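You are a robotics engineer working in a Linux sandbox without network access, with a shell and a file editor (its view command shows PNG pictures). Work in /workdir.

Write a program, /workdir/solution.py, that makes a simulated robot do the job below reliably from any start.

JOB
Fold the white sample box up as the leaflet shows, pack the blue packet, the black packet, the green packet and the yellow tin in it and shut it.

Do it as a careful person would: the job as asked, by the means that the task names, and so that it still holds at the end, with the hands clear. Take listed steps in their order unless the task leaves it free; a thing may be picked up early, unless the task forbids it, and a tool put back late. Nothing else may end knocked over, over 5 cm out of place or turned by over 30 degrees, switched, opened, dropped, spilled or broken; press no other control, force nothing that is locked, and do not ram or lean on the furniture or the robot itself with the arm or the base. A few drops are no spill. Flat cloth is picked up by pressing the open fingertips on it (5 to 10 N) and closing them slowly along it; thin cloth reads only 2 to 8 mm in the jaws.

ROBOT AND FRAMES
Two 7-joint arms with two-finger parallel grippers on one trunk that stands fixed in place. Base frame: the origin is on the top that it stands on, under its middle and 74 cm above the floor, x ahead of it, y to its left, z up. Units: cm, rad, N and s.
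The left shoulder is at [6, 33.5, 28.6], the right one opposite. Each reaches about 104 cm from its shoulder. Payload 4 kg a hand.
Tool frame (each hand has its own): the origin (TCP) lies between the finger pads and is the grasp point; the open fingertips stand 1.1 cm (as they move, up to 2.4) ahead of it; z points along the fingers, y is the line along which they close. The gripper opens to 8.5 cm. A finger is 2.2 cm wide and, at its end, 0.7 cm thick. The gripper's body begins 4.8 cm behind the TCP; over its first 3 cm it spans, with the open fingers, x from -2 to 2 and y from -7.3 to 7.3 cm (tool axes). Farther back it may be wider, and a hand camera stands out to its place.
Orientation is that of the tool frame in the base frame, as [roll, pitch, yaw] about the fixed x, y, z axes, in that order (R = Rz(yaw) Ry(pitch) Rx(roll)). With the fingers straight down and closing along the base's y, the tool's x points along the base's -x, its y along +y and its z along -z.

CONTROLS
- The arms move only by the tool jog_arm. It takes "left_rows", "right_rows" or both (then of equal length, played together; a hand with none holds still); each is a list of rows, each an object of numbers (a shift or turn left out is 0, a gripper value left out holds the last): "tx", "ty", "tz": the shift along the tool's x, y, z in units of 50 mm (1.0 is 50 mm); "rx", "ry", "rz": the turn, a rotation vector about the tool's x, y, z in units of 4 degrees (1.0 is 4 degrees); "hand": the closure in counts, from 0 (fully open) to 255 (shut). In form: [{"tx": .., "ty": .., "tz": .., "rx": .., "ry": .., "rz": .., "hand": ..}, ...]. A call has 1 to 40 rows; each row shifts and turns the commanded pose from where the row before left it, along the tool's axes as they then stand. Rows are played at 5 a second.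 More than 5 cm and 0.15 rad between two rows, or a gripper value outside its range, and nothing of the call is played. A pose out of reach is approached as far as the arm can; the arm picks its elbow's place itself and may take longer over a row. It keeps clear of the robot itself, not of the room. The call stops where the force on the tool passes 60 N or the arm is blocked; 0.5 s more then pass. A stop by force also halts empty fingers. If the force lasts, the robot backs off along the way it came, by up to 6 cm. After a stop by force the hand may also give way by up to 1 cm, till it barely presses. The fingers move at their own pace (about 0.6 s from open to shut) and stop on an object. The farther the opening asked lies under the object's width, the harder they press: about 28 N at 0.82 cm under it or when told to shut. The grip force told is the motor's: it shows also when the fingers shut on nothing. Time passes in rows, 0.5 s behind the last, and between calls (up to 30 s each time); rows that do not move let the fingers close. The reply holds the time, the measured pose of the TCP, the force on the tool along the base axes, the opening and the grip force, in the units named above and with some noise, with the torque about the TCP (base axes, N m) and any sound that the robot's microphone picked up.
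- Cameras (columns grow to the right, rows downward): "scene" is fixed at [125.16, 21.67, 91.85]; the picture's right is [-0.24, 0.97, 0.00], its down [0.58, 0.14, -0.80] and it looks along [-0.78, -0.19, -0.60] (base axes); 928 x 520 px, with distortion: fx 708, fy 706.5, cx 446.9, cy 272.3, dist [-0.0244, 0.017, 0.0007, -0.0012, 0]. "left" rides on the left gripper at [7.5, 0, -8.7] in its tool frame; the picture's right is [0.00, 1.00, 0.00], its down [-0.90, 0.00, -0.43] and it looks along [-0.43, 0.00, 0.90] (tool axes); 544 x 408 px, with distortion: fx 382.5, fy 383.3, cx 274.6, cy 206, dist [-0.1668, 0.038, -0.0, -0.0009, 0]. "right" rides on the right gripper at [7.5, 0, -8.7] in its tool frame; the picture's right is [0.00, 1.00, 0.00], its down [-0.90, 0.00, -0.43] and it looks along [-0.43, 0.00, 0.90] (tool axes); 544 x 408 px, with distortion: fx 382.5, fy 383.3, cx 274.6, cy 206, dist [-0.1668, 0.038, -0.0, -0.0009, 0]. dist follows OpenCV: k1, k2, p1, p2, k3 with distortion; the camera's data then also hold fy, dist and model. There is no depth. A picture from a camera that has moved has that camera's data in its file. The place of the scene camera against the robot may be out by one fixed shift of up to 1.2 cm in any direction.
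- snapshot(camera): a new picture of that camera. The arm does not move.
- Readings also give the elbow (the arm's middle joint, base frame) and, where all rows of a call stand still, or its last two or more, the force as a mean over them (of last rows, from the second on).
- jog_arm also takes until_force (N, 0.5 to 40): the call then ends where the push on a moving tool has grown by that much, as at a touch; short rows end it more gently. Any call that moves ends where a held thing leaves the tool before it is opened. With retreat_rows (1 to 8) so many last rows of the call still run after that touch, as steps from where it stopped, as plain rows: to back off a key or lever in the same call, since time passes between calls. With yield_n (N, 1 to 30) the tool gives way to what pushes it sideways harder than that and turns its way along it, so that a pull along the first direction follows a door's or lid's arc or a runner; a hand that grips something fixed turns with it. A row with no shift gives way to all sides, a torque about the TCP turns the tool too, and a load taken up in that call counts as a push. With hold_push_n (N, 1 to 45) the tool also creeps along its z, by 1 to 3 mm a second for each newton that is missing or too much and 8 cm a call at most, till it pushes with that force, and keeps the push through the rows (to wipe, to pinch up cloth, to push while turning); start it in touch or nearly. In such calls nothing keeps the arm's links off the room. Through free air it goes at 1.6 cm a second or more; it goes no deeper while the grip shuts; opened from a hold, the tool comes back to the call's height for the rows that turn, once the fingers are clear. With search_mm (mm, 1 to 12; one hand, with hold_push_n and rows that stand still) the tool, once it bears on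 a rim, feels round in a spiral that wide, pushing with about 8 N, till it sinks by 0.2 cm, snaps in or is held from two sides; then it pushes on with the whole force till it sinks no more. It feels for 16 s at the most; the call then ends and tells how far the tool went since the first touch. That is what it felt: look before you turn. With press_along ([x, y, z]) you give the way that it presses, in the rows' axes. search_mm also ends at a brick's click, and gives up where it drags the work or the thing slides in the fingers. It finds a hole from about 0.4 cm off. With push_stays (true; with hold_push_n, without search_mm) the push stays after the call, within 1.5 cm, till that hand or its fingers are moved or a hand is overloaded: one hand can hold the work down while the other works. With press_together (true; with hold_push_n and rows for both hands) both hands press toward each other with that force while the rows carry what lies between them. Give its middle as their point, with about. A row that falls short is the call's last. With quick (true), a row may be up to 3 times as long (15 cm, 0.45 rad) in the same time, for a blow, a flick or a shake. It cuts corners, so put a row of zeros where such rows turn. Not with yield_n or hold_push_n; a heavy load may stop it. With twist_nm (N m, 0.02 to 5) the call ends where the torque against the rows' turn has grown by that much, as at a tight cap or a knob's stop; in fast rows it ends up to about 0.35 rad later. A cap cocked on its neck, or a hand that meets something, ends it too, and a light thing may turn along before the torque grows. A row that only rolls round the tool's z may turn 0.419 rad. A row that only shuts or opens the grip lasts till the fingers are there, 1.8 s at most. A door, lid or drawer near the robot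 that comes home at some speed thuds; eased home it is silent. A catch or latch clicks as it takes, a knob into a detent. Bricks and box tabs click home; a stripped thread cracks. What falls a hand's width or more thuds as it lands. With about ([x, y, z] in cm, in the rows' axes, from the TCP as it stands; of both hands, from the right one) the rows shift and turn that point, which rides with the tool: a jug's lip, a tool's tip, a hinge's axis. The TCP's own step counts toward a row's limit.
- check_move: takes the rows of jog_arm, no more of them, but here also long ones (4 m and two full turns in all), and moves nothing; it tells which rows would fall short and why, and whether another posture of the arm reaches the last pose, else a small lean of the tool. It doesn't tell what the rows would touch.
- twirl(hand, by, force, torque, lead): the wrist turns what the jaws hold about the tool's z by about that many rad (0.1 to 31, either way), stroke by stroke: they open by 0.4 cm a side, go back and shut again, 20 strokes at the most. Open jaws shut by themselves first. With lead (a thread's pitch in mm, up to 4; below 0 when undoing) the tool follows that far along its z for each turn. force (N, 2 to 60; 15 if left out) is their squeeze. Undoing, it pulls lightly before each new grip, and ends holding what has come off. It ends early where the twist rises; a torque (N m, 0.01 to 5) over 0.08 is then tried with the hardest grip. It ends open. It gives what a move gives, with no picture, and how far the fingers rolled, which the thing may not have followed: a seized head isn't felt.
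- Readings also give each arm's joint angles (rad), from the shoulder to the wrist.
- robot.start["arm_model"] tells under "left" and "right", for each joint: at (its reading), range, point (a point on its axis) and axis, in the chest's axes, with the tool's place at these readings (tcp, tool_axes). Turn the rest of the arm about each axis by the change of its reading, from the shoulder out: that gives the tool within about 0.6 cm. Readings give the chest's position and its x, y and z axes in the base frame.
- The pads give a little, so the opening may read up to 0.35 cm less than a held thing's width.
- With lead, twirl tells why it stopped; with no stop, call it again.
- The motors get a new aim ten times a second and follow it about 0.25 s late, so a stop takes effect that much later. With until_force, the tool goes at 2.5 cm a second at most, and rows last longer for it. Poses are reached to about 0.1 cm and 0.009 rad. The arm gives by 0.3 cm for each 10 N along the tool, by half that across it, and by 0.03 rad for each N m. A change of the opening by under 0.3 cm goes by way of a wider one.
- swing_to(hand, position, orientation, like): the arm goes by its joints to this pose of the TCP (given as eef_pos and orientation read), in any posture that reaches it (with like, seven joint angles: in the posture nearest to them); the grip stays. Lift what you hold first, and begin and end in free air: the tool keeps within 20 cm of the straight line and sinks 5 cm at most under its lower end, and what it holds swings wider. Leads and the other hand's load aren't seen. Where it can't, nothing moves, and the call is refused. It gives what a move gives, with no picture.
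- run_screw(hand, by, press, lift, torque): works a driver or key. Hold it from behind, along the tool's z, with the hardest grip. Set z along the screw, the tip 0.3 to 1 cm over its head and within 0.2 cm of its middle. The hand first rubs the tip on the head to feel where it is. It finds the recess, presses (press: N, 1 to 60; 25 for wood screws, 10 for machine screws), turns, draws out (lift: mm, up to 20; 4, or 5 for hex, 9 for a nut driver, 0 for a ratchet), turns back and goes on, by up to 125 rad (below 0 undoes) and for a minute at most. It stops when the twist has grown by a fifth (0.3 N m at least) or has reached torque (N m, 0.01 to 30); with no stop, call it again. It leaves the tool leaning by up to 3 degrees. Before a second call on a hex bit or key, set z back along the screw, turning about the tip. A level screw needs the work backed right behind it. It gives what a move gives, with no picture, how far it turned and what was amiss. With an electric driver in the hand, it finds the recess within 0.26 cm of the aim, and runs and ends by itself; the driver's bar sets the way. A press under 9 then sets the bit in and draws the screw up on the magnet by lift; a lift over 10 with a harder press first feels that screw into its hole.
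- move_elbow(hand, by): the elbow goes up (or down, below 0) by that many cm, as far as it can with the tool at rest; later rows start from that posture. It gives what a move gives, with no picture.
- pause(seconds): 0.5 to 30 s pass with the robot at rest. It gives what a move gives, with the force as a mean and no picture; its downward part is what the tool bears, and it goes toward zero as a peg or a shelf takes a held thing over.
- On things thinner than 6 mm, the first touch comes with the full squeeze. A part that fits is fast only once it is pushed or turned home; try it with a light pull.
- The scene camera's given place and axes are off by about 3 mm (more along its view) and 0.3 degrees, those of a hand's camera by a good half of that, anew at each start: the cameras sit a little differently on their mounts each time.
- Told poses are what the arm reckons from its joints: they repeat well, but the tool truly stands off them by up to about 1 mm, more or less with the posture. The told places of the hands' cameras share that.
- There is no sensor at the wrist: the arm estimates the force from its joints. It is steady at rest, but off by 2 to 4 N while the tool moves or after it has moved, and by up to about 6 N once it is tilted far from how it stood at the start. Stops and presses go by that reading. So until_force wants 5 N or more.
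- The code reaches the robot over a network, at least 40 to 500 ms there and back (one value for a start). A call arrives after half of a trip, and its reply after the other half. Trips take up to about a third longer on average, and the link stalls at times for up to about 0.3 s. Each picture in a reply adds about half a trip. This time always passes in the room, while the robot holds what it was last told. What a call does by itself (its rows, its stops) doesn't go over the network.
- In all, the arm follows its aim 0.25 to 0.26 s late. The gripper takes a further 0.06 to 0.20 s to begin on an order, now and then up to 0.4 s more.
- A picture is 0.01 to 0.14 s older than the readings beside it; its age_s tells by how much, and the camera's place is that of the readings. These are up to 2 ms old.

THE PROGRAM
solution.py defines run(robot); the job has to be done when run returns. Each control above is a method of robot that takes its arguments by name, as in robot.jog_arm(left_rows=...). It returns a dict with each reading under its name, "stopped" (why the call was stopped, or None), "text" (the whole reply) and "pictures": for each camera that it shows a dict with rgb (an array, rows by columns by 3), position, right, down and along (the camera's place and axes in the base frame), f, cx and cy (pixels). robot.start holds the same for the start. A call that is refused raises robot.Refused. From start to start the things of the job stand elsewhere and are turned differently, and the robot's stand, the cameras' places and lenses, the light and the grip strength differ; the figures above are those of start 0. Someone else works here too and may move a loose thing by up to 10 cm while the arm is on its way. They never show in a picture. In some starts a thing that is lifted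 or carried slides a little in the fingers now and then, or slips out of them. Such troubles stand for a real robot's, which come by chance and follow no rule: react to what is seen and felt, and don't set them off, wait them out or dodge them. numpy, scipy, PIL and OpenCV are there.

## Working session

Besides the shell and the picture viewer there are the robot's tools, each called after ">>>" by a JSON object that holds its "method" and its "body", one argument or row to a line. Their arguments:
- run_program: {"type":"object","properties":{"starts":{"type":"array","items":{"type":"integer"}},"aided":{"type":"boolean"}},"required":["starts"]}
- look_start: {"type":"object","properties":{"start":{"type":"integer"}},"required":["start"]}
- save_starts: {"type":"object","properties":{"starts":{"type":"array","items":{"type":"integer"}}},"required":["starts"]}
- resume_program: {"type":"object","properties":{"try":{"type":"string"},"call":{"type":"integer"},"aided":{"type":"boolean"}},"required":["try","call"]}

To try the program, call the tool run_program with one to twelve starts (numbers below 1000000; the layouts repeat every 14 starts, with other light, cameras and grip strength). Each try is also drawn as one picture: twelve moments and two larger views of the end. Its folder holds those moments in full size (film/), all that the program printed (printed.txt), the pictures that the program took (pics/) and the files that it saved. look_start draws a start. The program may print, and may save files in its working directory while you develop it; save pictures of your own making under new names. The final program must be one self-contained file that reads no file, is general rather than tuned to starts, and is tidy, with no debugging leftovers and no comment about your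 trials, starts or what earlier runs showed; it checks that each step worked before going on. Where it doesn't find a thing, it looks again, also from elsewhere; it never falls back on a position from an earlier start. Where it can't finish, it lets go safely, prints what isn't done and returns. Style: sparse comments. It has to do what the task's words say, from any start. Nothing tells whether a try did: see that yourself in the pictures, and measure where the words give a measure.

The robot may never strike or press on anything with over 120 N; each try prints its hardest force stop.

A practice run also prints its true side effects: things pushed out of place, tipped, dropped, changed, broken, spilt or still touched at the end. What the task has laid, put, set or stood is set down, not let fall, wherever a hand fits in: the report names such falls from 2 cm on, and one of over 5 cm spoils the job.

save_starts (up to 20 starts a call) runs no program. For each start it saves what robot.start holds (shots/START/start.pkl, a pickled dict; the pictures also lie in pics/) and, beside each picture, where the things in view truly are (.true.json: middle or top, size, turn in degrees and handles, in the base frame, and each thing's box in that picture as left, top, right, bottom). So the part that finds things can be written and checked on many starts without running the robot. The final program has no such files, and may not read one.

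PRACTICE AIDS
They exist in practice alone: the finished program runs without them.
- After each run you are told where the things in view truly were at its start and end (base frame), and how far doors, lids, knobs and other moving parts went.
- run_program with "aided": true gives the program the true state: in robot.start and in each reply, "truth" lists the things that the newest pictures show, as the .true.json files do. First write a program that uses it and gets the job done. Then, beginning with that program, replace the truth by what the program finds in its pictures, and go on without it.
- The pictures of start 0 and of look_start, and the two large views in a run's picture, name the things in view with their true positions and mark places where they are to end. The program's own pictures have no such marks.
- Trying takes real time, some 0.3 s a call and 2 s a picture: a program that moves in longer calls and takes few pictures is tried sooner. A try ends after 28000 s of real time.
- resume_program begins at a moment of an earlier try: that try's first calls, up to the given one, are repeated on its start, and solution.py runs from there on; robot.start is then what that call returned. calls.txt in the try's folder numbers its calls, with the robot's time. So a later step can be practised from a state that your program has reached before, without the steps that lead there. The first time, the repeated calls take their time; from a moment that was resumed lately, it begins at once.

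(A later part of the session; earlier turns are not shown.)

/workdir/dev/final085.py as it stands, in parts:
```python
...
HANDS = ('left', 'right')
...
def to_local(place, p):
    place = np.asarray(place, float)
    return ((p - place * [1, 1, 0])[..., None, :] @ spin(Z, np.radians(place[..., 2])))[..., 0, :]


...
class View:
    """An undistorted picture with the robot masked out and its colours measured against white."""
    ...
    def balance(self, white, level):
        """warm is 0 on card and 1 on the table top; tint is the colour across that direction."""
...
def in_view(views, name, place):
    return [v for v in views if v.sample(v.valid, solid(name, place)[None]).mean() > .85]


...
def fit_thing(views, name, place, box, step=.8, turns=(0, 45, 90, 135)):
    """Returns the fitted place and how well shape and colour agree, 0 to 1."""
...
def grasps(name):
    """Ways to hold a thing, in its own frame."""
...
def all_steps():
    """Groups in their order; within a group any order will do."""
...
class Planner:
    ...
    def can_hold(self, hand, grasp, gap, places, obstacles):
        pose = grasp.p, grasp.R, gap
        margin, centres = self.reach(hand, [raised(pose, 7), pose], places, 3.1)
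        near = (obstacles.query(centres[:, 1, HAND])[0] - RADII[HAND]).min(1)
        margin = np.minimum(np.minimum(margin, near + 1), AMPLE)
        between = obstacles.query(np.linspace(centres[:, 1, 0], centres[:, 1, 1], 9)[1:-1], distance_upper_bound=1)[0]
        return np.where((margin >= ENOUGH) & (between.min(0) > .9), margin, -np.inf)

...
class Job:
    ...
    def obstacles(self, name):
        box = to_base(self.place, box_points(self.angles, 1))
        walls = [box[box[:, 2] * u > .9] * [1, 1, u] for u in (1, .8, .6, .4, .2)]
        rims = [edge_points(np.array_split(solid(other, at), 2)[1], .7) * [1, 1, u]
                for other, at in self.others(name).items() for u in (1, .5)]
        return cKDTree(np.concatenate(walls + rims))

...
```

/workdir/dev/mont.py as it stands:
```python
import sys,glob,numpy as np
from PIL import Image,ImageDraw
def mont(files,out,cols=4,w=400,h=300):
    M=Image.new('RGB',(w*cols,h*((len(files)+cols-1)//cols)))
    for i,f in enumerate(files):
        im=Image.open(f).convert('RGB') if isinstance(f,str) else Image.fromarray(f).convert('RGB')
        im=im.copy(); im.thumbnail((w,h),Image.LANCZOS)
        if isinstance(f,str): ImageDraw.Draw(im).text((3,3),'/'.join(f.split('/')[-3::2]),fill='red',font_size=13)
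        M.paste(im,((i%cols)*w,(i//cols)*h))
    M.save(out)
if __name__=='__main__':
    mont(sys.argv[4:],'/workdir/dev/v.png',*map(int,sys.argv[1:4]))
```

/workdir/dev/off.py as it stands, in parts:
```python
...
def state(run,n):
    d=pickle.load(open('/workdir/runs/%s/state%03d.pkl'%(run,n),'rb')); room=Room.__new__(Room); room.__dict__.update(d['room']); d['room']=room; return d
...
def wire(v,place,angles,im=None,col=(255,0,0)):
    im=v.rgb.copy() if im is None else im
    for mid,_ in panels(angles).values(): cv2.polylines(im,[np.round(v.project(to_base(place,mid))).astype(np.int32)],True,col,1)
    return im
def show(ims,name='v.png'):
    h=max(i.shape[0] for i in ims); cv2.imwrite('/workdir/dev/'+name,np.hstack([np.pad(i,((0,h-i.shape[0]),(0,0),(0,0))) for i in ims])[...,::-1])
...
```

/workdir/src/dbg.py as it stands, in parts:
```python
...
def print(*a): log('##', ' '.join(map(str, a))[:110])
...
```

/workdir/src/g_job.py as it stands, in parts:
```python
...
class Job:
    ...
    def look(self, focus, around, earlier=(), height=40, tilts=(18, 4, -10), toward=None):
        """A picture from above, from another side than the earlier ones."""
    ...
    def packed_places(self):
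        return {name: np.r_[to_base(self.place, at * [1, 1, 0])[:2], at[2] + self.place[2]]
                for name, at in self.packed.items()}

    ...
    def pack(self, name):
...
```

```bash
cd /workdir; grep -v "^   found\|hover False" runs/086_start236/log.txt | cut -c1-170; echo; grep "END\|FOLD lid" -A3 runs/086_start243/log.txt | cut -c1-200; uptime; ps aux --sort=-%cpu | head -5
```

```text
     swing 2 right [ 0.91  0.02 -1.38  1.56  0.02  1.59  0.92]
[29 78s 87r] survey at [ 10.7 -12.8 141.9] err [-0.07  0.07] -0.1 blu [ 33 -13  46] bla [13 11 19] gre [ 27   7 291] yel [35 -2  0]
[29 78s 89r] PARK green packet right db1.0 [ 27.   7. 291.] -> [ 0. 12. 30.] err [-0.   -0.05]
[40 110s 125r] PARK black packet right db0.0 [13. 11. 19.] -> [46. -2.  0.] err [ 0.4 -0.1]
[49 131s 151r] PARK blue packet left db0.0 [ 33. -13.  46.] -> [ 40. -12.   0.] err [0. 0.]
     >> 57 jog_arm stopped in row 15 (left hand): the force on the tool changed by as much as was asked
[59 157s 178r] PARK yellow tin right db0.5 [35. -2.  0.] -> [  8.  12. 150.] err [-0.15 -0.1 ]
[69 186s 204r] SLIDE left [0. 3. 3.] 0.0 to [ 22.7  -0.8 141.9] 7
[82 224s 234r] PARK black packet left db0.0 [46. -2.  0.] -> [48. -2.  0.] err [ 0.  -0.1]
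[92 249s 255r] SLIDE left [0. 3. 3.] 0.0 to [ 24.5  -1.5 141.3] 4
[103 275s 274r] FOLD s- right 0 0
[103 275s 275r] PARK blue packet right db1.0 [ 40. -12.   0.] -> [  4. -48. 240.] err [-0.1 -0.1]
     >> 112 jog_arm stopped in row 15 (right hand): the force on the tool changed by as much as was asked
[114 306s 304r] FOLD s- right 0 0
   settle 0.00 bears 0.78
   look at [ 22.9  -3.3 140.3] err [-0.23 -0.06] -0.7 m0.96 n1 s-=87 | lbe=-14 lfe=-14 ls=86
[134 363s 389r] PARK black packet left db0.0 [48. -2.  0.] -> [ 30. -22.   0.] err [-0.1  0. ]
[143 402s 432r] SLIDE left [-9.  0.  5.] 0.0 to [34.9 -3.3 90.3] 8
[153 436s 454r] FOLD s+ left 0 0
   settle 0.18 bears 0.89
   look at [34.8 -3.7 90. ] err [-0.43  0.11] -0.0 m0.92 n1 s+=86 | lbe=-14 lfe=-14 ls=86 rbe=-18 rfe=-18 rs=87
[172 487s 499r] FOLD e-- right 0 0
   look at [34.6 -3.2 90.4] err [0.1 0.3] 0.4 m0.91 n1 e--=102 | lbe=-14 lfe=88 ls=81 rbe=-18 rfe=-18 rs=87
[191 542s 541r] FOLD e+- left 0 0
[191 542s 541r] PARK yellow tin left db1.0 [  8.  12. 150.] -> [ 20. -26. 180.] err [-0.1  0. ]
[200 568s 562r] FOLD e+- left 0 0
   look at [34.6 -3.2 90.4] err [0.11 0.28] 0.4 m0.92 n1 e+-=107 | lbe=-14 lfe=88 ls=81 rbe=-18 rfe=86 rs=86
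[220 619s 610r] FOLD e++ left 0 0
   look at [34.7 -3.4 90.4] err [-0.09  0.15] 0.4 m0.95 n1 e++=86 | lbe=-14 lfe=88 ls=81 rbe=85 rfe=86 rs=85
[238 661s 654r] FOLD e-+ left 0 19
   look at [34.8 -3.3 90.4] err [0.04 0.09] 0.4 m0.99 n1 e-+=84 | lbe=85 lfe=88 ls=86 rbe=85 rfe=86 rs=85
[256 704s 689r] FOLD inner left 0 5
   settle 0.00 bears 0.91
   look at [34.6 -3.2 90.2] err [0.14 0.17] -0.8 m0.99 n1 inner=10 | iw=15 wt=4
[271 744s 720r] FOLD front right 0 3
## Setback: the tabs did not click home
   look at [35.  -2.9 89.1] err [-0.01  0.11] 0.1 m0.94 n2 front=49 | fw=52 iw=71 wt=38
[321 888s 888r] FOLD front right 0 3
     >> 339 jog_arm heard: click, click
   look at [35.1 -2.9 88.9] err [-0.03 -0.11] -0.1 m1.00 n1 front=90 | fw=90 iw=98 wt=81
[345 962s 977r] SLIDE left [-9.  0.  5.] 0.0 to [ 23.1  -4.9 -81.1] 18
[356 1005s 1007r] FOLD w- left 0 0
   settle 0.00 bears 0.86
   look at [ 23.1  -5.2 -81.7] err [ 0.14 -0.02] -0.7 m0.99 n1 w-=96 | fw=90 iw=98 llwng=95 wt=81
[373 1050s 1048r] FOLD flap left 0 11
   settle 0.00 bears 0.99
   look at [ 23.   -5.1 -82. ] err [ 0.12 -0.05] -1.0 m0.99 n1 flap=65 | fw=90 iw=98 llwng=95 lf=65 wt=81
[391 1093s 1089r] FOLD w+ right 0 0
   settle 0.36 bears 0.88
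   look at [ 22.9  -5.  -80.9] err [-0.   -0.11] 0.1 m0.98 n1 w+=94 | fw=90 iw=98 llwng=95 lf=65 rlwng=94 wt=81
## review [np.int64(78), np.int64(72)] [('ear', 1, 1), 'blue packet', 'black packet', 'green packet', 'yellow tin', 'back', 'lid']
[409 1136s 1133r] FOLD e++ right 1 0
   look at [ 22.7  -5.2 -81.1] err [ 0.13 -0.16] -0.1 m0.99 n1 e++=88 | fw=90 iw=98 llwng=95 lf=65 rlwng=94 wt=81
[427 1186s 1172r] PACK blue packet right db1.0 [  4. -48. 240.] -> [20. -2.  9.] err [-0.1 -0.2]
[440 1220s 1200r] PACK black packet left db0.0 [ 30. -22.   0.] -> [27. -8.  9.] err [ 0.  -0.1]
[451 1245s 1219r] PACK green packet right db1.0 [ 0. 12. 30.] -> [20. -9.  8.] err [0.3 0.1]
[463 1274s 1240r] PACK yellow tin left db0.0 [ 20. -26. 180.] -> [27. -2.  9.] err [ 0.2 -0.1]
[477 1316s 1271r] FOLD back right 0 1
   look at [ 22.8  -5.2 -80.9] err [0.07 0.08] 0.1 m0.99 n1 back=4 | bw=3 fw=90 iw=98 llwng=95 l=9 lf=62 rlwng=94 wt=77
## Setback: the fold stands at only 4 degrees
   look at [ 22.8  -5.1 -81.4] err [0.01 0.08] -0.4 m0.99 n2 back=4 | bw=3 fw=90 iw=98 llwng=95 l=9 lf=62 rlwng=94 wt=77
[501 1376s 1335r] FOLD back left 1 0
## review [86, np.int64(100)] ['green packet', 'back', 'lid']
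[506 1389s 1346r] DRAG green packet left db0.0 [20. -9. 10.] -> [ 14. -11.  10.]
     >> 512 jog_arm stopped in row 14 (left hand): the force on the tool changed by as much as was asked
[518 1420s 1374r] DRAG green packet left db0.0 [ 14. -11.   8.] -> [ 10. -11.   8.]
     >> 523 jog_arm stopped in row 9 (left hand): the force on the tool changed by as much as was asked
## Setback: the green packet is not to be found
   recovered green packet [ 11.6 -10.9   5.2] [11.6, -10.8, 1.3]
[579 1548s 1530r] PARK green packet left db1.5 [ 12. -11.   5.] -> [ 20. -28.  60.] err [-0.05 -0.1 ]
     >> 586 jog_arm stopped in row 15 (left hand): the force on the tool changed by as much as was asked
[588 1579s 1561r] SLIDE left [-9.  0.  5.] 0.0 to [36.8 -7.4 -3.2] 12
[598 1611s 1594r] PACK green packet left db0.0 [ 20. -28.  60.] -> [ 40. -10. 267.] err [0.4 0.6]
     >> 607 jog_arm stopped in row 13 (left hand): the force on the tool changed by as much as was asked
[612 1644s 1629r] FOLD back left 1 0
[617 1660s 1642r] FOLD back left 1 0
   look at [36.7 -7.4 -3.8] err [-0.03 -0.25] 0.2 m0.99 n1 back=20 | bw=16 fw=90 iw=102 llwng=95 l=11 lf=53 rlwng=94 wt=75
[633 1701s 1698r] FOLD lid left 0 1
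   look at [36.7 -7.2 -4.3] err [-0.05  0.13] -0.3 m0.98 n2 lid=88 | bw=88 fw=90 iw=106 llwng=92 l=93 lf=87 rlwng=91 wt=73
## The box is folded, packed and shut.
END 1803r bw=88 fw=90 iw=106 lbe=90 lfe=90 llwng=92 ls=89 l=93 lf=87 rbe=90 rfe=90 rlwng=91 rs=89 wt=73

[518 1416s 1326r] FOLD lid right 0 1
   look at [  31.5  -31.8 -136.8] err [-0.28  0.22] 0.2 m0.98 n2 lid=89 | bw=90 fw=90 iw=99 llwng=95 l=90 lf=90 rlwng=95 wt=80
## The box is folded, packed and shut.
END 1450r bw=90 fw=90 iw=99 lbe=90 lfe=90 llwng=95 ls=89 l=90 lf=90 rbe=90 rfe=90 rlwng=95 rs=89 wt=80
 13:28:08 up 20:41,  0 users,  load average: 0.26, 0.13, 0.23
USER       PID %CPU %MEM    VSZ   RSS TTY      STAT START   TIME COMMAND
root         1  0.5  0.3  68696 15996 ?        S<Ll Dec23   6:47 /process_api --firecracker-init --addr 0.0.0.0:2024 --max-ws-buffer-size 32768 --block-local-connections --log-vsock-port 5002 --control-vsock-port 5001 --listen-vsock-port 2024 --tcp-readiness-only --auth-required
root     16097  0.4  0.0      0     0 ?        I    09:52   1:00 [kdamond.0]
root        51  0.3  0.0      0     0 ?        S    Dec23   4:37 [kswapd0]
```

```bash
cd /workdir; for f in runs/07[489]_*/log.txt runs/082_*/log.txt; do echo "$f $(grep -o 'wt=[0-9]*' $f | tr '\n' ' ' | sed 's/wt=//g') $(grep END $f | grep -o 'bw=[0-9]*\| l=[0-9]*' | tr '\n' ' ')"; done; sed -n 1,314p src/e_steps.py
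```

```text
runs/074_start182/log.txt 3 82 82 82 82 80 78 78  bw=90  l=91 
runs/074_start184/log.txt 4 85 85 85 85 83 81 81  bw=90  l=91 
runs/074_start185/log.txt 4 89 89 89 89 86 85 85  bw=90  l=91 
runs/074_start186/log.txt 5 87 87 87 87 86 84 84  bw=90  l=90 
runs/074_start188/log.txt 3 89 89 89 89 87 85 85  bw=90  l=91 
runs/074_start189/log.txt 3 88 88 88 87 86 84 84  bw=90  l=90 
runs/074_start191/log.txt 3 86 86 86 86 84 82 82  bw=24  l=91 
runs/074_start192/log.txt 4 84 84 84 84 82 80 80  bw=90  l=90 
runs/074_start194/log.txt 5 83 83 83 83 81 79 79  bw=88  l=92 
runs/074_start195/log.txt 4 87 87 87 87 85 83 83  bw=90  l=90 
runs/078_start183/log.txt  
runs/078_start193/log.txt 3 88 88 88 88 87 87 87  bw=90  l=90 
runs/078_start197/log.txt 3 87 87 87 87 87 86 86  bw=89  l=91 
runs/078_start204/log.txt 7 88 88 88 88 87 87 87  bw=90  l=91 
runs/078_start207/log.txt 1 80 80 80 79 78 76 76  bw=90  l=91 
runs/078_start208/log.txt  
runs/079_start183/log.txt 4 81 81 81 81 79 77 77  bw=90  l=90 
runs/079_start187/log.txt 4 3 81 81 81 81 79 77 77  bw=90  l=90 
runs/079_start190/log.txt 6 86 86 86 86 84 82 82  bw=90  l=90 
runs/079_start196/log.txt 3 1 81 81 81 81 77 77 77 77 46 47 47 47 46 47 47 47 47 47 47 47 43 43 47 47 47 47 47  
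runs/079_start200/log.txt 4 3 90 90 90 90 89 86 86  bw=90  l=91 
runs/079_start201/log.txt 4 81 81 81 81 79 77 77 77 75 75  bw=88  l=93 
runs/079_start206/log.txt 1 82 82 82 81 79 77 77  bw=90  l=90 
runs/079_start208/log.txt 4 83 83 83 83 81 79 79  bw=90  l=91 
runs/079_start210/log.txt 4 84 83 83 83 81 80 80  bw=90  l=90 
runs/079_start214/log.txt 5 86 86 86 86 85 84 84  bw=90  l=90 
runs/082_start224/log.txt 2 78 78 78 78 78 78 76 74 74  bw=90  l=91 
runs/082_start225/log.txt 1 6 6 6 6 85 85 85 85 85 85 85 85 82 80 80  bw=90  l=91 
runs/082_start226/log.txt 4 86 86 86 86 86 86 84 82 82  bw=90  l=90 
runs/082_start228/log.txt 4 85 85 85 85 85 85 83 81 81  bw=90  l=90 
runs/082_start232/log.txt 6 92 92 91 91 91 91 89 87 87  bw=90  l=91 
runs/082_start234/log.txt 4 82 82 82 82 82 82 80 78 78  bw=90  l=91 

# ---------------------------------------------------------------- the folds, in the box's frame

Grasp = namedtuple('Grasp', 'p R width opening drawback')


def tip(point, R, gap=OPEN, edge=0., grip=None, push=(0, 0, 0)):
    """The pose that puts the fingertips' middle, plus edge, at point."""
    return np.asarray(point, float) - edge - R[:, 2] * tip_ahead(gap), R, gap if grip is None else grip, np.array(push)


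def nudge(point, toward, lean=0, gap=OPEN, push=(0, 0, 0)):
    """Both fingertips side by side, their leading edge at point, the camera trailing."""
    R = facing(down(toward, lean), -toward)
    return tip(point, R, gap, -1.1 * R[:, 0], push=push)


def raised(pose, by):
    return (pose[0] + by * Z, *pose[1:3])


def centres_of(poses):
    return np.array([p + hand_balls(gap) @ R.T for p, R, gap, *_ in poses])


def key_poses(poses):
    """The first pose and the few others that differ most, in their order."""
    shapes = centres_of(poses)[:, [0, 7, HAND_BALLS - 1]]
    chosen = [0]
    while True:
        away = norm(shapes[:, None] - shapes[chosen]).max(-1).min(-1)
        if away.max() < 4.5 or len(chosen) == 7:
            return [poses[i] for i in sorted(chosen)]
        chosen.append(away.argmax())


class Way:
    """One hand's part in a step: named stretches of poses, begun from a hover above the first."""

    def __init__(self, drawback=0., hover=7., foot=(0, 0), **stretches):
        self.stretches, self.drawback, self.foot = stretches, drawback, foot
        self.poses = [pose for stretch in stretches.values() for pose in stretch]
        self.hover = raised(self.poses[0], hover)
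        self.keys = key_poses([self.hover] + self.poses)
        self.centres = centres_of(self.poses)
        self.helpers = [None]

    def __getitem__(self, name):
        return self.stretches[name]

    def from_points(self, points):
        return (norm(self.centres[:, :, None] - points) - RADII[:HAND_BALLS, None]).min(initial=9)

    def low(self):
        """Points that outline where the hand comes down to the height of the things."""
        radii = np.broadcast_to(RADII[:HAND_BALLS], self.centres.shape[:2])
        low = self.centres[..., 2] - radii < 2.2
        return np.concatenate([self.centres[low] + radii[low][:, None] * d for d in (X, -X, Y, -Y)]) * [1, 1, 0]


def holders(work, spots, away, standing, gap=0):
    """Ways for the other hand to press the blank down, clear of the working hand and the standing walls."""
    walls = box_points(standing, 1)
    walls, found = walls[walls[:, 2] > 1], []
    for lean, turn, side in itertools.product((0, 20, 35), (0, 45, -45, 90, -90), (1, -1)):
        back = spin(Z, np.radians(turn)) @ away
        R = facing(down(-back, lean), side * back)
        for rank, spot in enumerate(spots):
            touch = tip((*spot, CARD + 1.1 * sin(lean)), R, gap)
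            way = Way(lean / 60 + rank * .2, foot=spot, press=[raised(touch, .8), touch])
            if (way.from_points(walls) > .1 and (lean or side > 0)
                    and apart(work.centres, way.centres[1], HAND, HAND).min() > 2.4):
                found.append(way)
                break
    return sorted(found, key=lambda way: way.drawback)


class Step:
    """goal: the hinge angles that it leaves; least: what its own hinge has to measure then;
    shows: whether a look alone proves it done; halfway: shapes that a failure may leave;
    feet: points that need the table under them, and by how much."""
    feet, least, shows, halfway, focus, looks, manner = [], 0, True, [], (0, 0), 1, {}

    def reached(self, angles):
        return not self.least or all(angles.get(name, 0) >= min(self.least, a - 5) for name, a in self.goal.items())

    def remedy(self, angles):
        return self

    def sweep(self, angles):
        before = box_points(angles)
        moved = [box_points({**angles, **{k: a * u + angles.get(k, 0) * (1 - u) for k, a in self.goal.items()}})
                 for u in (.5, 1)]
        points = np.concatenate([before] + moved)
        return points[np.unique(np.round(points / 2), axis=0, return_index=True)[1]]


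class Crease(Step):
    """Lifts a flat panel by the friction on its edge, gets under it and overbends it, as it springs back."""

    def __init__(self, hinge, point, length, over, dwell, rest, least, spots, standing, gap=OPEN):
        self.name, self.goal, self.least, self.shows, self.dwell = hinge, {hinge: rest}, least, least > 0, dwell
        self.out = out = PANELS[hinge][1]
        self.feet, self.focus = [(*point, -.5)], (0, 0 if point[1] < 10 else 17)
        self.radial = radial = lambda a: out * cos(a) + Z * sin(a)
        along = lambda a: Z * cos(a) - out * sin(a)

        def at(u, z, lean=0, push=(0, 0, 0)):
            return nudge((*point, z) + u * out, -out, lean, gap, push)

        def arc(a, r):
            return r * cos(a) + .15 * sin(a), .15 + r * sin(a) - .15 * cos(a)

        self.lifted = 30 if over else 52
        ways = dict(
            catch=[at(length + .9, 1), at(length + .8, 0, 0, -Z), at(length, 0, 0, -Z),
                   at(length, 0, 0, -12 * out - Z)],
            lift=[at(*arc(a, length), 0, -12 * radial(a) + 2 * along(a)) for a in (0, 4, 15, 30, 42, 52)
                  if a <= self.lifted],
            back=[at(*arc(self.lifted / 2.3, length)), at(length + .7, .9 if over else 1.5)])
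        if over:
            ways['under'] = [at(length + .5, 0), at(length, 0, 0, -7 * out)] + [
                at(length * cos(a), length * (sin(a) - sin(8)), 0, -7 * radial(a) + 2 * along(a)) for a in (25, 42)]
            ways['over'] = [at(length * cos(60), .6 * length, 8, -4 * out), at(*arc(90, .7 * length), 12, -5 * out)] + [
                at(*arc(a, .72 * length), np.clip(165 - a, 0, 12), 5.5 * along(a)) for a in np.linspace(105, over, 5)]
            ways['leave'] = [at(*arc(a, .75 * length), 12) for a in (145, 120) if a < over] + [
                at(*arc(90, .8 * length), 12), at(2, .9 * length, 12), at(3, 8, 12)]
        work = Way(**ways)
        work.helpers = holders(work, spots, -out, standing)
        self.works = [work]

    def perform(self, act, way):
        act.hold()
        caught = act.angles.get(self.name, 0) > 9
        for _ in range(0 if caught else 3):
            act.work(way['catch'][1:], .4)
            act.settle_on(way['catch'][-1], self.out)
            act.work(way['lift'], .35)
            caught = act.bears(way['lift'][-1], -self.radial(self.lifted)) > .4
            act.work(way['back'], .6)
            if caught:
                break
        if 'over' not in way.stretches:
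            return need(caught, 'the edge slipped off the fingers')
        act.work(way['under'], .45)
        act.work(way['over'], .6)
        act.rig.wait(self.dwell)
        act.work(way['leave'], 1.2)


class Ear(Step):
    """Turns an ear in with one finger while the other backs the side wall."""
    least = 68

    def __init__(self, s, t, front_up=False):
        self.name = ('ear', s, t)
        self.goal = {self.name: 86}

        def at(a, flip, z=1.3, u=.4, v=-.6):
            ear, inward = t * Y * cos(a) - s * X * sin(a), -t * Y * sin(a) - s * X * cos(a)
            corner = np.array([s * (8.65 + u + 1.1 * cos(a) + .35 * sin(a)), t * (7.33 + v), z])
            return tip(corner + ear * 1.65, facing(-Z, -flip * inward), 2.6)

        self.works = [Way(hover=6, near=[at(0, f, u=3), at(0, f, u=1.5)],
                          turn=[at(a, f) for a in range(0, 91, 15)] + [at(90, f, v=-3.3)],
                          leave=[at(90, f, v=0), at(90, f, v=2.5), at(90, f, 7, v=2.8)]) for f in SIGNS]
        spots = [(0, -13), (-3 * s, -13)] if t > 0 else [(0, 13), (0, 19)]
        for work in self.works:
            work.helpers = (holders(work, [(-3.5 * s, -2.5), (-4 * s, 1)], -s * X, {**WALLS, **Front.goal}, 4) if front_up
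                            else holders(work, spots, -t * Y, WALLS, 6))

    def perform(self, act, way):
        act.hold()
        act.work(way['near'], 2)
        act.work(way['turn'], .6)
        act.rig.wait(1.5)
        act.work(way['leave'], 1.2)


class Front(Step):
    """Pulls the front wall up, rolls the inner wall over the ears and presses its tabs into the floor."""
    name, goal, least, shows, feet = 'front', {'front': 90, 'top': 80, 'inner': 100}, 80, False, [(0, -7, 1.5)]
    halfway = [{'front': 48, 'top': top, 'inner': inner} for top, inner in ((7, 11), (7, 42), (30, 44), (46, 54))]

    def __init__(self):
        self.works = [self.way(flip) for flip in SIGNS]
        for work in self.works:
            work.helpers = holders(work, [(0, 2.5), (0, 4)], Y, WALLS)

    @staticmethod
    def way(flip):
        def at(u, z, lean, gap, finger=0, grip=None):
            R = facing(down(Y, lean), flip * X)
            outward = R[:, 1] * np.sign(-R[1, 1])
            return tip((0, -7.66 - u, z), R, gap, finger * outward * gap / 2, grip)

        def pinch(a, lean, grip=0):
            return at(5.12 * cos(a) + .25 + 2.45 * sin(lean), .15 + 5.12 * sin(a) + 2.45 * cos(lean), lean, 0, 0, grip)

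        def bear(lean, z, grip, y=0, push=0):
            R = facing(down(flip * X, lean), flip * X)
            return np.array([0, -7.16 + y, z]), R, grip, -push * Z

        return Way(
            hover=5,
            scoop=[at(11.8, 4, 25, 4.5, 1), at(11.6, .45, 25, 4.5, 1), at(10.3, .5, 25, 4.5, 1), at(8.6, 1.7, 25, 4.5, 1)]
            + [pinch(0, 25)] * 4,
            pull=[pinch(a, 25 - a / 3) for a in (15, 30, 45, 60, 75, 92)],
            slacken=[pinch(75, 10), pinch(55, 25)],
            free=[pinch(55, 25, 4.3)] * 3 + [at(9, 13, 22, 4.3), at(10.5, 12, 22, 4.3, -1)],
            roll=[at(u, z, 22, 4.3, -1) for u, z in ((8.5, 7.3), (5, 8), (2.5, 8.7), (0, 8.8), (-2, 8.1), (-3.2, 6.7))],
            right=[at(u, z, 22, 4.3, -1) for u, z in ((8.5, 4), (5, 3.6), (2.8, 4.4), (.9, 5), (-.4, 5.6), (-3.2, 5.8))],
            tuck=[at(.35, z, lean, 3.9, 1) for z, lean in ((4.3, 22), (3, 12), (2.4, 0))],
            close=[at(.35, 2.4, 0, gap, 1) for gap in (3.1, 2.3, 1.5)],
            hitch=[at(.35, 2.9, 0, 1.5, 1), at(.2, 3.6, 0, 1.2, 1, 0)],
            lean=[bear(0, 4.7, 1.5), bear(45, 4, 1.5), bear(45, 3.5, 1.5)],
            grip=[bear(45, 3.5, .5)] * 3,
            press=[bear(45, 2.9, .5, y, 32) for y in (0, -.4, .4, 0)],
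            harder=[bear(45, 2.9, 0, 0, 32)] * 2 + [bear(45, 2.9, 0, y, 44) for y in (0, -.5, .5, 0)],
            ease=[bear(45, 2.9, 1.5, 0, 12)] * 2 + [bear(45, 3.5, 1.5)],
            leave=[bear(45, 3.5, 3)] * 2 + [bear(45, 5, 3.5), bear(45, 9, 3.5), bear(45, 11, 3.5, -3)])

    def perform(self, act, way):
        act.hold()
        if panels(act.angles)['inner'][0][:, 1].min() < -16.5:
            act.work(way['scoop'][1:2], 1.5)
            act.work(way['scoop'][2:], .5)
            need(act.rig.gap(act.worker) > .12, 'the inner wall is not between the fingers')
            act.work(way['pull'], .6)
            act.rig.wait(2)
            act.work(way['slacken'], 1.2)
            act.hold(.5)
            act.work(way['free'], 1.2)
        act.hold()
        roll = way['right' if act.angles.get('top', 0) > 20 else 'roll']  # once creased, it is pushed by its top
        act.work(roll[:1], 2)
        act.work(roll[1:], .6)
        act.work(way['tuck'], .4)
        self.lock(act, way)

    def lock(self, act, way):
        stands = act.angles.get('front', 0) > self.least  # it does so only on its tabs
        if not stands:
            act.rig.heard = ''
        for _ in range(3):
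            act.work(way['close'], .2)
            if act.rig.gap(act.worker) > 1.62:  # the tabs jam on the floor unless the inner wall is drawn up
                act.work(way['hitch'], .1)
            if act.rig.gap(act.worker) < 1.62:
                break
        else:
            act.work((way['roll'] + way['tuck'])[::-1], .6)
            raise Trouble('the inner wall does not fold down')
        act.work(way['lean'], .6)
        for _ in range(3):
            act.work(way['grip'])
            if act.rig.gap(act.worker) < .7:  # the doubled wall is not between the fingers
                break
            act.work(way['press'], .25)
            act.work(way['harder'], .25)
            act.work(way['ease'], .4)
            if act.rig.heard.count('click') >= 2:
                break
        act.work(way['leave'], 1)
        need(stands or act.rig.heard.count('click') >= 2, 'the tabs did not click home')


def rear(y, z, push=(0, 0, 0)):
    return nudge((0, y, z), -Y, 30, push=push)


def fore(y, z, lean=0, push=(0, 0, 0)):
    return nudge((0, y, z), Y, lean, push=push)


def front_pinches():
    return [[pinch] + [(*pinch[:2], .45)] * 3
            for pinch in (tip((0, -7.33, 2.6), facing(-Z, flip * X), 1, grip=3.5) for flip in SIGNS)]


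class Back(Step):
    """Swings the lid up by its flap, pulled taut, so that it comes to rest high enough to get under it."""
    name, goal, least, feet, focus = 'back', {'back': 22, 'flap': 58}, 13, [(0, -7.6, 1.5), (0, 7.6, 1.5)], (0, 14)

    def __init__(self):
        def swing(a, flip, grip=0, pull=3, depth=1.4):
            flap = np.r_[0, polar(72 + .53 * a)]
            root = np.r_[0, [7.66, .15] + 19.38 * polar(a)]
            return tip(root + depth * flap, facing(-flap, flip * X), 0, grip=grip, push=np.r_[0, pull * polar(a)])

        self.works = [Way(
            hover=4,
            near=[swing(0, f, 4, 0, 5.5), swing(0, f, 4, 0)],
            pinch=[swing(0, f, gap, 0) for gap in (2, 0, 0, 0)],
            swing=[swing(a, f) for a in (0, 10, 20, 30, 40, 50, 60, 68)],
            leave=[swing(a, f, pull=1) for a in (55, 42, 30)] + [swing(30, f, 4, 0)] * 3 + [swing(30, f, 4, 0, 6)])
            for f in SIGNS]
        for work in self.works:
            work.helpers = [Way(pinch=pinch, leave=pinch[:1] * 3) for pinch in front_pinches()]

    def sweep(self, angles):
        return np.concatenate([box_points({**angles, 'back': a}) for a in (0, 34, 68)])

    def perform(self, act, way):
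        act.help(act.other['pinch'])
        act.work(way['near'], .7)
        act.work(way['pinch'])
        need(act.rig.gap(act.worker) > .12, 'the flap is not between the fingers')
        act.work(way['swing'], 1)
        act.rig.wait(2)
        act.work(way['leave'], 1.2)
        act.help(act.other['leave'])
```

```bash
cd /workdir; ls runs/086_start236/*.pkl | tr '\n' ' '; cat dev/off.py; grep -n "def fit_thing" -A32 src/d_vision.py; grep -n "def in_view" -A10 src/d_vision.py; grep -n "def ear_angle" -A22 src/d_vision.py
```

```text
runs/086_start236/look029.pkl runs/086_start236/look082.pkl runs/086_start236/look103.pkl runs/086_start236/look134.pkl runs/086_start236/look153.pkl runs/086_start236/look172.pkl runs/086_start236/look191.pkl runs/086_start236/look220.pkl runs/086_start236/look238.pkl runs/086_start236/look256.pkl runs/086_start236/look271.pkl runs/086_start236/look321.pkl runs/086_start236/look345.pkl runs/086_start236/look356.pkl runs/086_start236/look373.pkl runs/086_start236/look391.pkl runs/086_start236/look409.pkl runs/086_start236/look427.pkl runs/086_start236/look440.pkl runs/086_start236/look451.pkl runs/086_start236/look463.pkl runs/086_start236/look477.pkl runs/086_start236/look495.pkl runs/086_start236/look501.pkl runs/086_start236/look506.pkl runs/086_start236/look575.pkl runs/086_start236/look598.pkl runs/086_start236/look612.pkl runs/086_start236/look617.pkl runs/086_start236/look633.pkl runs/086_start236/look665.pkl runs/086_start236/state029.pkl runs/086_start236/state040.pkl runs/086_start236/state049.pkl runs/086_start236/state059.pkl runs/086_start236/state069.pkl runs/086_start236/state082.pkl runs/086_start236/state092.pkl runs/086_start236/state103.pkl runs/086_start236/state114.pkl runs/086_start236/state134.pkl runs/086_start236/state143.pkl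 runs/086_start236/state153.pkl runs/086_start236/state172.pkl runs/086_start236/state191.pkl runs/086_start236/state200.pkl runs/086_start236/state220.pkl runs/086_start236/state238.pkl runs/086_start236/state256.pkl runs/086_start236/state271.pkl runs/086_start236/state321.pkl runs/086_start236/state345.pkl runs/086_start236/state356.pkl runs/086_start236/state373.pkl runs/086_start236/state391.pkl runs/086_start236/state409.pkl runs/086_start236/state427.pkl runs/086_start236/state440.pkl runs/086_start236/state451.pkl runs/086_start236/state463.pkl runs/086_start236/state477.pkl runs/086_start236/state501.pkl runs/086_start236/state506.pkl runs/086_start236/state518.pkl runs/086_start236/state579.pkl runs/086_start236/state588.pkl runs/086_start236/state598.pkl runs/086_start236/state612.pkl runs/086_start236/state617.pkl runs/086_start236/state633.pkl runs/086_start236/survey.pkl for f in 'a_base b_rig c_model d_vision e_steps f_plan'.split(): exec(open(f'/workdir/src/{f}.py').read())
import pickle,time,sys
from mont import mont
np.set_printoptions(precision=2,suppress=True,linewidth=170)
def load(l):
    d,place,found=pickle.load(open(f'/workdir/dev/rooms/room{l}.pkl','rb')); room=Room.__new__(Room); room.__dict__.update(d); return room,place,found
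def draw(room,boxes=(),things={},label='',k=4,dots=()):
    H=(room.solid*(room.LEVELS+2)).max(-1)
    im=np.where(room.top[...,None],[200,170,140],[60,120,40]).astype(np.uint8)
    im[H>0]=cv2.applyColorMap((H*8).astype(np.uint8),cv2.COLORMAP_JET)[...,::-1][H>0]; im[from_columns(GROUND)<0]=0
    im=cv2.resize(im,None,fx=k,fy=k,interpolation=0)
    px=lambda p:np.round((p[...,:2]-GRID_ORIGIN+.5)[...,::-1]*k).astype(np.int32)
    for n,p in things.items(): cv2.fillConvexPoly(im,cv2.convexHull(px(solid(n,p))),{'bl':(0,0,0) if 'ack ' in n else (0,0,255),'gr':(0,200,0),'ye':(255,255,0)}[n[:2]])
    cols=[(255,255,255),(255,0,255),(255,0,0),(0,255,255),(255,128,0),(0,0,128),(128,0,0),(0,80,0)]
    for i,(place,ang) in enumerate(boxes):
        for mid,_ in panels(ang).values(): cv2.polylines(im,[px(to_base(place,mid))],True,cols[i%8],1)
    for d in dots: cv2.circle(im,tuple(int(c) for c in px(np.array(d))),3,(255,0,0),-1)
    im=np.ascontiguousarray(im[::-1,::-1][20*k:,20*k:-20*k]); cv2.putText(im,str(label),(5,25),0,.9,(255,255,0),2); return im
def state(run,n):
    d=pickle.load(open('/workdir/runs/%s/state%03d.pkl'%(run,n),'rb')); room=Room.__new__(Room); room.__dict__.update(d['room']); d['room']=room; return d
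def look(run,n,room=None):
    raws,place,angles,loose,truth,whites=pickle.load(open('/workdir/runs/%s/look%03d.pkl'%(run,n),'rb'))
    vs=[]
    for raw in raws:
        v=View(*raw,room); v.balance(*whites[v.camera]); p=raw[1]
        K=lambda fx,fy:np.array([[fx,0,p['cx']],[0,fy,p['cy']],[0,0,1]])
        v.rgb=cv2.undistort(np.asarray(p['rgb']),K(p['f'],p.get('fy',p['f'])),np.array(p.get('dist',[0]*5),float),None,K(v.f,v.f)); vs.append(v)
    return vs,place,angles,truth
def wire(v,place,angles,im=None,col=(255,0,0)):
    im=v.rgb.copy() if im is None else im
    for mid,_ in panels(angles).values(): cv2.polylines(im,[np.round(v.project(to_base(place,mid))).astype(np.int32)],True,col,1)
    return im
def show(ims,name='v.png'):
    h=max(i.shape[0] for i in ims); cv2.imwrite('/workdir/dev/'+name,np.hstack([np.pad(i,((0,h-i.shape[0]),(0,0),(0,0))) for i in ims])[...,::-1])
import json
def picview(run,name,whites,room=None,gap=OPEN):
    p=json.load(open('/workdir/runs/%s/pics/%s.json'%(run,name))); p['rgb']=cv2.imread('/workdir/runs/%s/pics/%s.png'%(run,name))[...,::-1].copy(); h=name.split('_')[1]
    r,dn,al=(np.array(p[k]) for k in('right','down','along')); x=-.903*dn-.43*al; z=-.43*dn+.903*al; R=np.stack([x,r,z],1); t=np.array(p['position'])-R@(7.5,0,-8.7)
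    v=View(h,p,{h:balls(h,t,R,gap)[0]},room); v.balance(*whites[h]); K=lambda fx,fy:np.array([[fx,0,p['cx']],[0,fy,p['cy']],[0,0,1]])
    v.rgb=cv2.undistort(p['rgb'],K(p['f'],p['fy']),np.array(p['dist'],float),None,K(v.f,v.f)); return v
281:def fit_thing(views, name, place, box, step=.8, turns=(0, 45, 90, 135)):
282-    """Returns the fitted place and how well shape and colour agree, 0 to 1."""
283-    place = np.array(place, float)
284-    views = in_view(views, name, place)
285-    if not views:
286-        return place, 0
287-    maps = [thing_evidence(v, name, box) for v in views]
288-    weights = [weight(v, place) for v in views]
289-
290-    def score(at):
291-        return sum(w * overlap(image, v.thing_mask(name, at)) + (12 * v.contrast(name, at) if 'black' in name else 0)
292-                   for v, (image, _), w in zip(views, maps, weights))
293-    turns, scale = ((0,), np.array([1, 1, 0])) if 'tin' in name else (turns, np.array([1, 1, 15]))
294-    place = max((climb(score, place + [0, 0, t], step * scale, 2) for t in turns), key=lambda fit: fit[1])[0]
295-    place = climb(score, place, .2 * scale, 3)[0]
296-    marks = []
297-    for v, (image, colour) in zip(views, maps):
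298-        mask, px = v.thing_mask(name, place) > 0, v.f / norm(v.eye - place * [1, 1, 0])
299-        ring = grow(mask, 1.2 * px) & ~grow(mask, .4 * px)
300-        inside, around = (cv2.mean(np.dstack([image > 0, image > .2, np.float32(colour)]), m.astype(np.uint8)) for m in (mask, ring))
301-        marks.append((inside[0] - around[1], inside[2]))
302-    shape, colour = np.average(marks, 0, weights)
303-    return place, shape * ramp(colour, 0, .25)
304-
305-
306-def find_thing(views, name, box, where):
307-    """The best match for a thing among the grid cells in where."""
308-    def image(v):
309-        evidence, colour = thing_evidence(v, name, box)
310-        return np.maximum(evidence, 0) * .5 + colour
311-    scores, yaws = search(mosaic(views, image, 1.2), [solid(name, np.zeros(3))[:len(footprint(name))]],
312-                          range(0, 180, 30), 2)
313-    remote = norm(GROUND[..., :2] - box[0][:2]) / 400
268:def in_view(views, name, place):
269-    return [v for v in views if v.sample(v.valid, solid(name, place)[None]).mean() > .85]
270-
271-
272-def thing_evidence(view, name, box):
273-    """Positive on the thing's colour and on glare, negative on table, box and other colours."""
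274-    colour = view.colour(name)
275-    grey = ramp(np.hypot(np.maximum(view.warm, -.5 * view.warm), view.tint), .6, .35) * view.valid
276-    glare = grey * ~grow(view.box_mask(box[0], panels(box[1])) > 0, 2)
277-    plain = view.valid * ramp(view.bright / view.level, .12, .25)
278-    return np.float32(np.maximum(colour, .4 * glare) - plain * (1 - np.maximum(colour, glare))), np.float16(colour)
247:def ear_angle(views, place, angles, name):
248-    """A standing ear's angle by the brown of its cut edge; the expected one if that edge does not show."""
249-    trials = np.arange(-14, 120, 2)
250-    outlines = [panels({**angles, name: a})[name][0] for a in trials]
251-    edges = to_base(place, np.array([np.linspace(outline[1], outline[2], 16)[4:] for outline in outlines]))
252-    brown = np.max([np.median(v.sample(v.warm.clip(0, 2) * v.open * (v.bright > .2 * v.level), edges), 1) for v in views], 0)
253-    ridge = brown[7:-7] - np.maximum(brown[:-14], brown[14:])
254-    return trials[7 + ridge.argmax()] if ridge.max() > .45 else angles[name]
255-
256-
257-def find_box(views, angles, where=True, yaws=range(0, 360, 5)):
258-    outlines = [mid for mid, _ in panels(angles).values()]
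259-    scores, yaws = search(mosaic(views, lambda v: v.card, CARD), outlines, yaws, 3)
260-    fits = [fit_box(views, place, angles)[0] for place in peaks(np.where(where, scores, -9), yaws, 3, 5)]
261-    return max(fits, key=lambda place: box_match(views, place, angles)[0])
262-
263-
264-def displaced(a, b):
265-    return max(norm(a[:2] - b[:2]), abs(wrap(a[2] - b[2])) / 5)
266-
267-
268-def in_view(views, name, place):
269-    return [v for v in views if v.sample(v.valid, solid(name, place)[None]).mean() > .85]
```

```bash
cd /workdir/dev; cat > t1.py <<'E'
exec(open('off.py').read()); exec(open('/workdir/src/g_job.py').read())
class FakeRig: pass
def job_of(run,n):
    d=state(run,n); j=Job.__new__(Job); j.rig=FakeRig(); j.rig.room=d['room']; j.planner=Planner(d['room'])
    j.place,j.angles,j.things,j.packed,j.whites=(d[k] for k in('place','angles','things','packed','whites'))
    j.views=[View(*raw,d['room']) for raw in d['views']]
    for v in j.views: v.balance(*j.whites[v.camera])
    j.groups=[g for g in ([s for s in g if s.name in d['todo']] for g in STEPS) if g]; j.repairs=0
    for a in ('carry','drag'): setattr(j,a,lambda *k,a=a: print('  ',a,k[0],k[1],'db',k[2].drawback,k[3]))
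    return j
STEPS=all_steps()
if __name__=='__main__':
  ims=[]
  for n in (477,501,506):
    j=job_of('086_start236',n); print(n,j.packed)
    for name,pl in j.packed_places().items():
        p,q=fit_thing(j.views,name,pl,j.box,.2,[0]); print('  ',name,len(in_view(j.views,name,p)),'q%.2f'%q,to_local(j.place,p*[1,1,0])[:2])
  vs,place,angles,truth=look('086_start236',506); show([wire(v,place,angles) for v in vs]+[look('086_start236',501)[0][0].rgb])
  j=job_of('086_start236',451); j.place=np.array([21.7,-9.1,-80.]); j.things['yellow tin']=np.array([8.1,12,150.]); j.things['green packet']=np.array([-.2,11.9,30.])
  try: j.pack('green packet')
  except Trouble as t: print(t)
  j.things['yellow tin']=np.array([20,-26,150.]); j.pack('green packet')
E
time python3 t1.py
```

```text
477 {'green packet': array([ 2.94, -3.51, 90.56]), 'blue packet': array([-3.36, -2.43, 90.  ]), 'black packet': array([ 3.39,  3.42, 89.44]), 'yellow tin': array([-2.5 ,  4.48, 90.  ])}
   green packet 1 q0.97 [ 3.   -3.42]
   blue packet 1 q0.98 [-3.3  -2.39]
   black packet 1 q0.67 [3.49 3.4 ]
   yellow tin 1 q0.98 [-2.5   4.48]
501 {'yellow tin': array([-2.5 ,  4.48, 90.  ]), 'black packet': array([ 3.49,  3.4 , 89.44]), 'blue packet': array([-3.3 , -2.39, 90.  ]), 'green packet': array([ 3.  , -3.42, 89.81])}
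   yellow tin 2 q0.96 [-2.55  4.19]
   black packet 2 q0.78 [3.42 3.26]
   blue packet 0 q0.00 [-3.3  -2.39]
   green packet 1 q0.97 [ 3.06 -3.73]
506 {'green packet': array([ 3.06, -3.73, 91.31]), 'blue packet': array([-3.3 , -2.39, 90.  ]), 'black packet': array([ 3.42,  3.26, 90.19]), 'yellow tin': array([-2.55,  4.19, 90.  ])}
   green packet 1 q0.97 [ 2.93 -4.22]
   blue packet 1 q0.98 [-3.37 -3.14]
   black packet 1 q0.76 [3.41 2.86]
   yellow tin 1 q1.00 [-2.61  3.79]
   carry green packet right db 1.0 [ 19.28 -12.67  10.  ]
   carry green packet right db 1.0 [ 19.28 -12.67  10.  ]
real	0m2.714s
user	0m2.406s
sys	0m0.217s
```

View /workdir/dev/v.png

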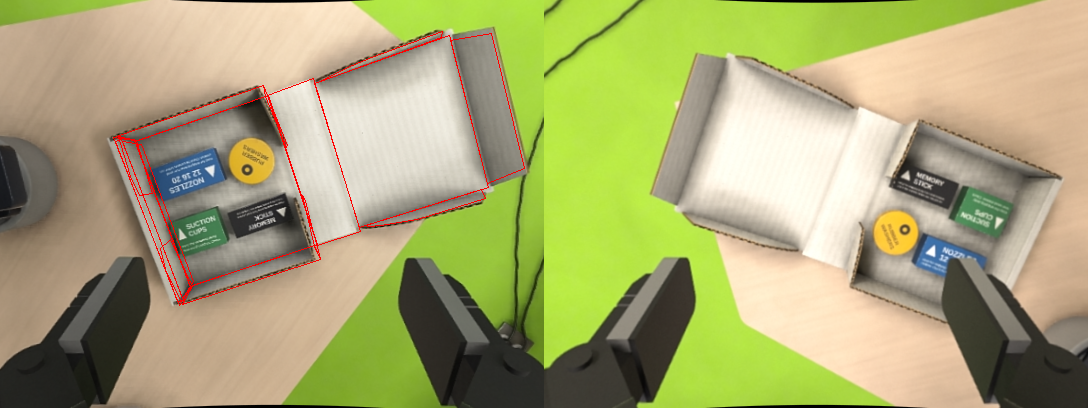

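```bash
cd /workdir/dev; cat > t2.py <<'E'
exec(open('t1.py').read().split("if __name__")[0])
j=job_of('086_start236',451); j.place=np.array([21.7,-9.1,-80.]); print(j.things)
for tin in ([8.1,12,150.],[8,12,150.],[20,-26,150.]):
  for g in ([0,12,30.],[-.2,11.9,30.],[-.4,11.8,30.],[-.2,11.9,210.],[-.2,11.6,28.]):
    j.things['yellow tin']=np.array(tin); j.things['green packet']=np.array(g); ob=j.obstacles('green packet')
    r=[(h[0],round(float(gr.drawback),1),round(float(j.planner.can_hold(h,gr,gr.opening,np.array([g]),ob)[0]),2)) for gr in grasps('green packet') for h in HANDS]
    print(tin,g,[x for x in r if x[2]>0])
E
python3 t2.py; cat ../runs/085_start236/calls.txt | awk '{print $1,$2,$3,$4}' | sed -n '395,486p' | tr '\n' ';' | cut -c1-3000; ls ../runs/085_start236/pics | grep png | tail -32 | tr '\n' ' '
```

```text
{'green packet': array([ 0., 12., 30.]), 'yellow tin': array([ 20., -26., 180.])}
[8.1, 12, 150.0] [0, 12, 30.0] [('r', 1.0, 2.5), ('r', 2.5, 2.47), ('r', 2.5, 2.5), ('r', 3.5, 2.47), ('r', 4.0, 2.31), ('r', 5.0, 2.31)]
[8.1, 12, 150.0] [-0.2, 11.9, 30.0] [('r', 1.0, 2.5), ('r', 2.5, 2.5), ('r', 2.5, 2.5), ('r', 3.5, 2.5), ('r', 4.0, 2.38), ('r', 5.0, 2.38)]
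[8.1, 12, 150.0] [-0.4, 11.8, 30.0] [('r', 1.0, 2.5), ('r', 2.5, 2.5), ('r', 2.5, 2.5), ('r', 3.5, 2.5), ('r', 4.0, 2.46), ('r', 5.0, 2.46)]
[8.1, 12, 150.0] [-0.2, 11.9, 210.0] [('r', 1.0, 2.5), ('r', 2.5, 2.5), ('r', 2.5, 2.5), ('r', 3.5, 2.5), ('r', 4.0, 2.38), ('r', 5.0, 2.38)]
[8.1, 12, 150.0] [-0.2, 11.6, 28.0] [('r', 1.0, 2.5), ('r', 2.5, 2.5), ('r', 2.5, 2.5), ('r', 3.5, 2.5), ('r', 4.0, 2.48), ('r', 5.0, 2.48)]
[8, 12, 150.0] [0, 12, 30.0] [('r', 1.0, 2.5), ('r', 2.5, 2.45), ('r', 2.5, 2.5), ('r', 3.5, 2.45), ('r', 4.0, 2.28), ('r', 5.0, 2.28)]
[8, 12, 150.0] [-0.2, 11.9, 30.0] [('r', 1.0, 2.5), ('r', 2.5, 2.5), ('r', 2.5, 2.5), ('r', 3.5, 2.5), ('r', 4.0, 2.35), ('r', 5.0, 2.35)]
[8, 12, 150.0] [-0.4, 11.8, 30.0] [('r', 1.0, 2.5), ('r', 2.5, 2.5), ('r', 2.5, 2.5), ('r', 3.5, 2.5), ('r', 4.0, 2.42), ('r', 5.0, 2.42)]
[8, 12, 150.0] [-0.2, 11.9, 210.0] [('r', 1.0, 2.5), ('r', 2.5, 2.5), ('r', 2.5, 2.5), ('r', 3.5, 2.5), ('r', 4.0, 2.35), ('r', 5.0, 2.35)]
[8, 12, 150.0] [-0.2, 11.6, 28.0] [('r', 1.0, 2.5), ('r', 2.5, 2.5), ('r', 2.5, 2.5), ('r', 3.5, 2.5), ('r', 4.0, 2.44), ('r', 5.0, 2.44)]
[20, -26, 150.0] [0, 12, 30.0] [('r', 1.0, 2.5), ('r', 2.5, 2.5), ('r', 2.5, 2.5), ('r', 3.5, 2.5), ('r', 4.0, 2.5), ('r', 5.0, 2.5)]
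[20, -26, 150.0] [-0.2, 11.9, 30.0] [('r', 1.0, 2.5), ('r', 2.5, 2.5), ('r', 2.5, 2.5), ('r', 3.5, 2.5), ('r', 4.0, 2.5), ('r', 5.0, 2.5)]
[20, -26, 150.0] [-0.4, 11.8, 30.0] [('r', 1.0, 2.5), ('r', 2.5, 2.5), ('r', 2.5, 2.5), ('r', 3.5, 2.5), ('r', 4.0, 2.5), ('r', 5.0, 2.5)]
[20, -26, 150.0] [-0.2, 11.9, 210.0] [('r', 1.0, 2.5), ('r', 2.5, 2.5), ('r', 2.5, 2.5), ('r', 3.5, 2.5), ('r', 4.0, 2.5), ('r', 5.0, 2.5)]
[20, -26, 150.0] [-0.2, 11.6, 28.0] [('r', 1.0, 2.5), ('r', 2.5, 2.5), ('r', 2.5, 2.5), ('r', 3.5, 2.5), ('r', 4.0, 2.5), ('r', 5.0, 2.5)]
395 1099.4 s jog_arm;396 1100.9 s move_elbow;397 1101.0 s snapshot;398 1102.2 s jog_arm;399 1105.6 s jog_arm;400 1106.5 s jog_arm;401 1110.2 s jog_arm;402 1112.0 s jog_arm;403 1114.4 s jog_arm;404 1115.3 s jog_arm;405 1117.4 s jog_arm;406 1119.0 s jog_arm;407 1122.1 s jog_arm;408 1125.2 s jog_arm;409 1127.8 s pause;410 1130.2 s jog_arm;411 1131.3 s jog_arm;412 1132.7 s jog_arm;413 1136.5 s jog_arm;414 1140.8 s jog_arm;415 1141.0 s snapshot;416 1151.1 s jog_arm;417 1152.8 s jog_arm;418 1154.3 s move_elbow;419 1154.6 s snapshot;420 1155.7 s jog_arm;421 1159.2 s jog_arm;422 1160.8 s jog_arm;423 1167.1 s jog_arm;424 1168.3 s move_elbow;425 1171.8 s jog_arm;426 1173.4 s jog_arm;427 1174.9 s jog_arm;428 1178.9 s jog_arm;429 1179.0 s snapshot;430 1182.9 s jog_arm;431 1187.2 s jog_arm;432 1188.3 s move_elbow;433 1188.5 s snapshot;434 1189.7 s jog_arm;435 1193.3 s jog_arm;436 1195.0 s jog_arm;437 1197.4 s jog_arm;438 1200.9 s jog_arm;439 1202.3 s jog_arm;440 1203.8 s jog_arm;441 1209.8 s jog_arm;442 1210.0 s snapshot;443 1212.3 s pause;444 1216.5 s jog_arm;445 1220.6 s jog_arm;446 1220.9 s snapshot;447 1226.4 s jog_arm;448 1226.6 s snapshot;449 1228.8 s pause;450 1233.9 s jog_arm;451 1238.0 s jog_arm;452 1238.2 s snapshot;453 1243.8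 s jog_arm;454 1243.9 s snapshot;455 1246.2 s pause;456 1251.2 s jog_arm;457 1255.4 s jog_arm;458 1255.5 s snapshot;459 1260.9 s jog_arm;460 1261.0 s snapshot;461 1263.2 s pause;462 1268.3 s jog_arm;463 1272.3 s jog_arm;464 1272.5 s snapshot;465 1277.9 s jog_arm;466 1278.0 s snapshot;467 1280.2 s pause;468 1285.3 s jog_arm;469 1289.3 s jog_arm;470 1289.4 s snapshot;471 1294.8 s jog_arm;472 1295.0 s snapshot;473 1297.1 s pause;474 1302.2 s jog_arm;475 1306.4 s jog_arm;476 1306.6 s snapshot;477 1312.0 s jog_arm;478 1312.1 s snapshot;479 1314.2 s pause;480 1319.3 s jog_arm;481 1323.4 s jog_arm;482 1323.6 s snapshot;483 1329.0 s jog_arm;484 1329.1 s snapshot;485 1331.1 s pause;486 1336.2 s jog_arm;
333_left.png 335_left.png 344_left.png 352_left.png 355_right.png 386_right.png 390_left.png 408_left.png 410_right.png 419_right.png 422_left.png 440_right.png 444_left.png 462_right.png 467_right.png 477_left.png 481_right.png 490_left.png 495_left.png 497_right.png 501_left.png 503_right.png 507_left.png 509_right.png 513_left.png 516_right.png 520_left.png 522_right.png 526_left.png 528_right.png 532_left.png 534_right.png 
```

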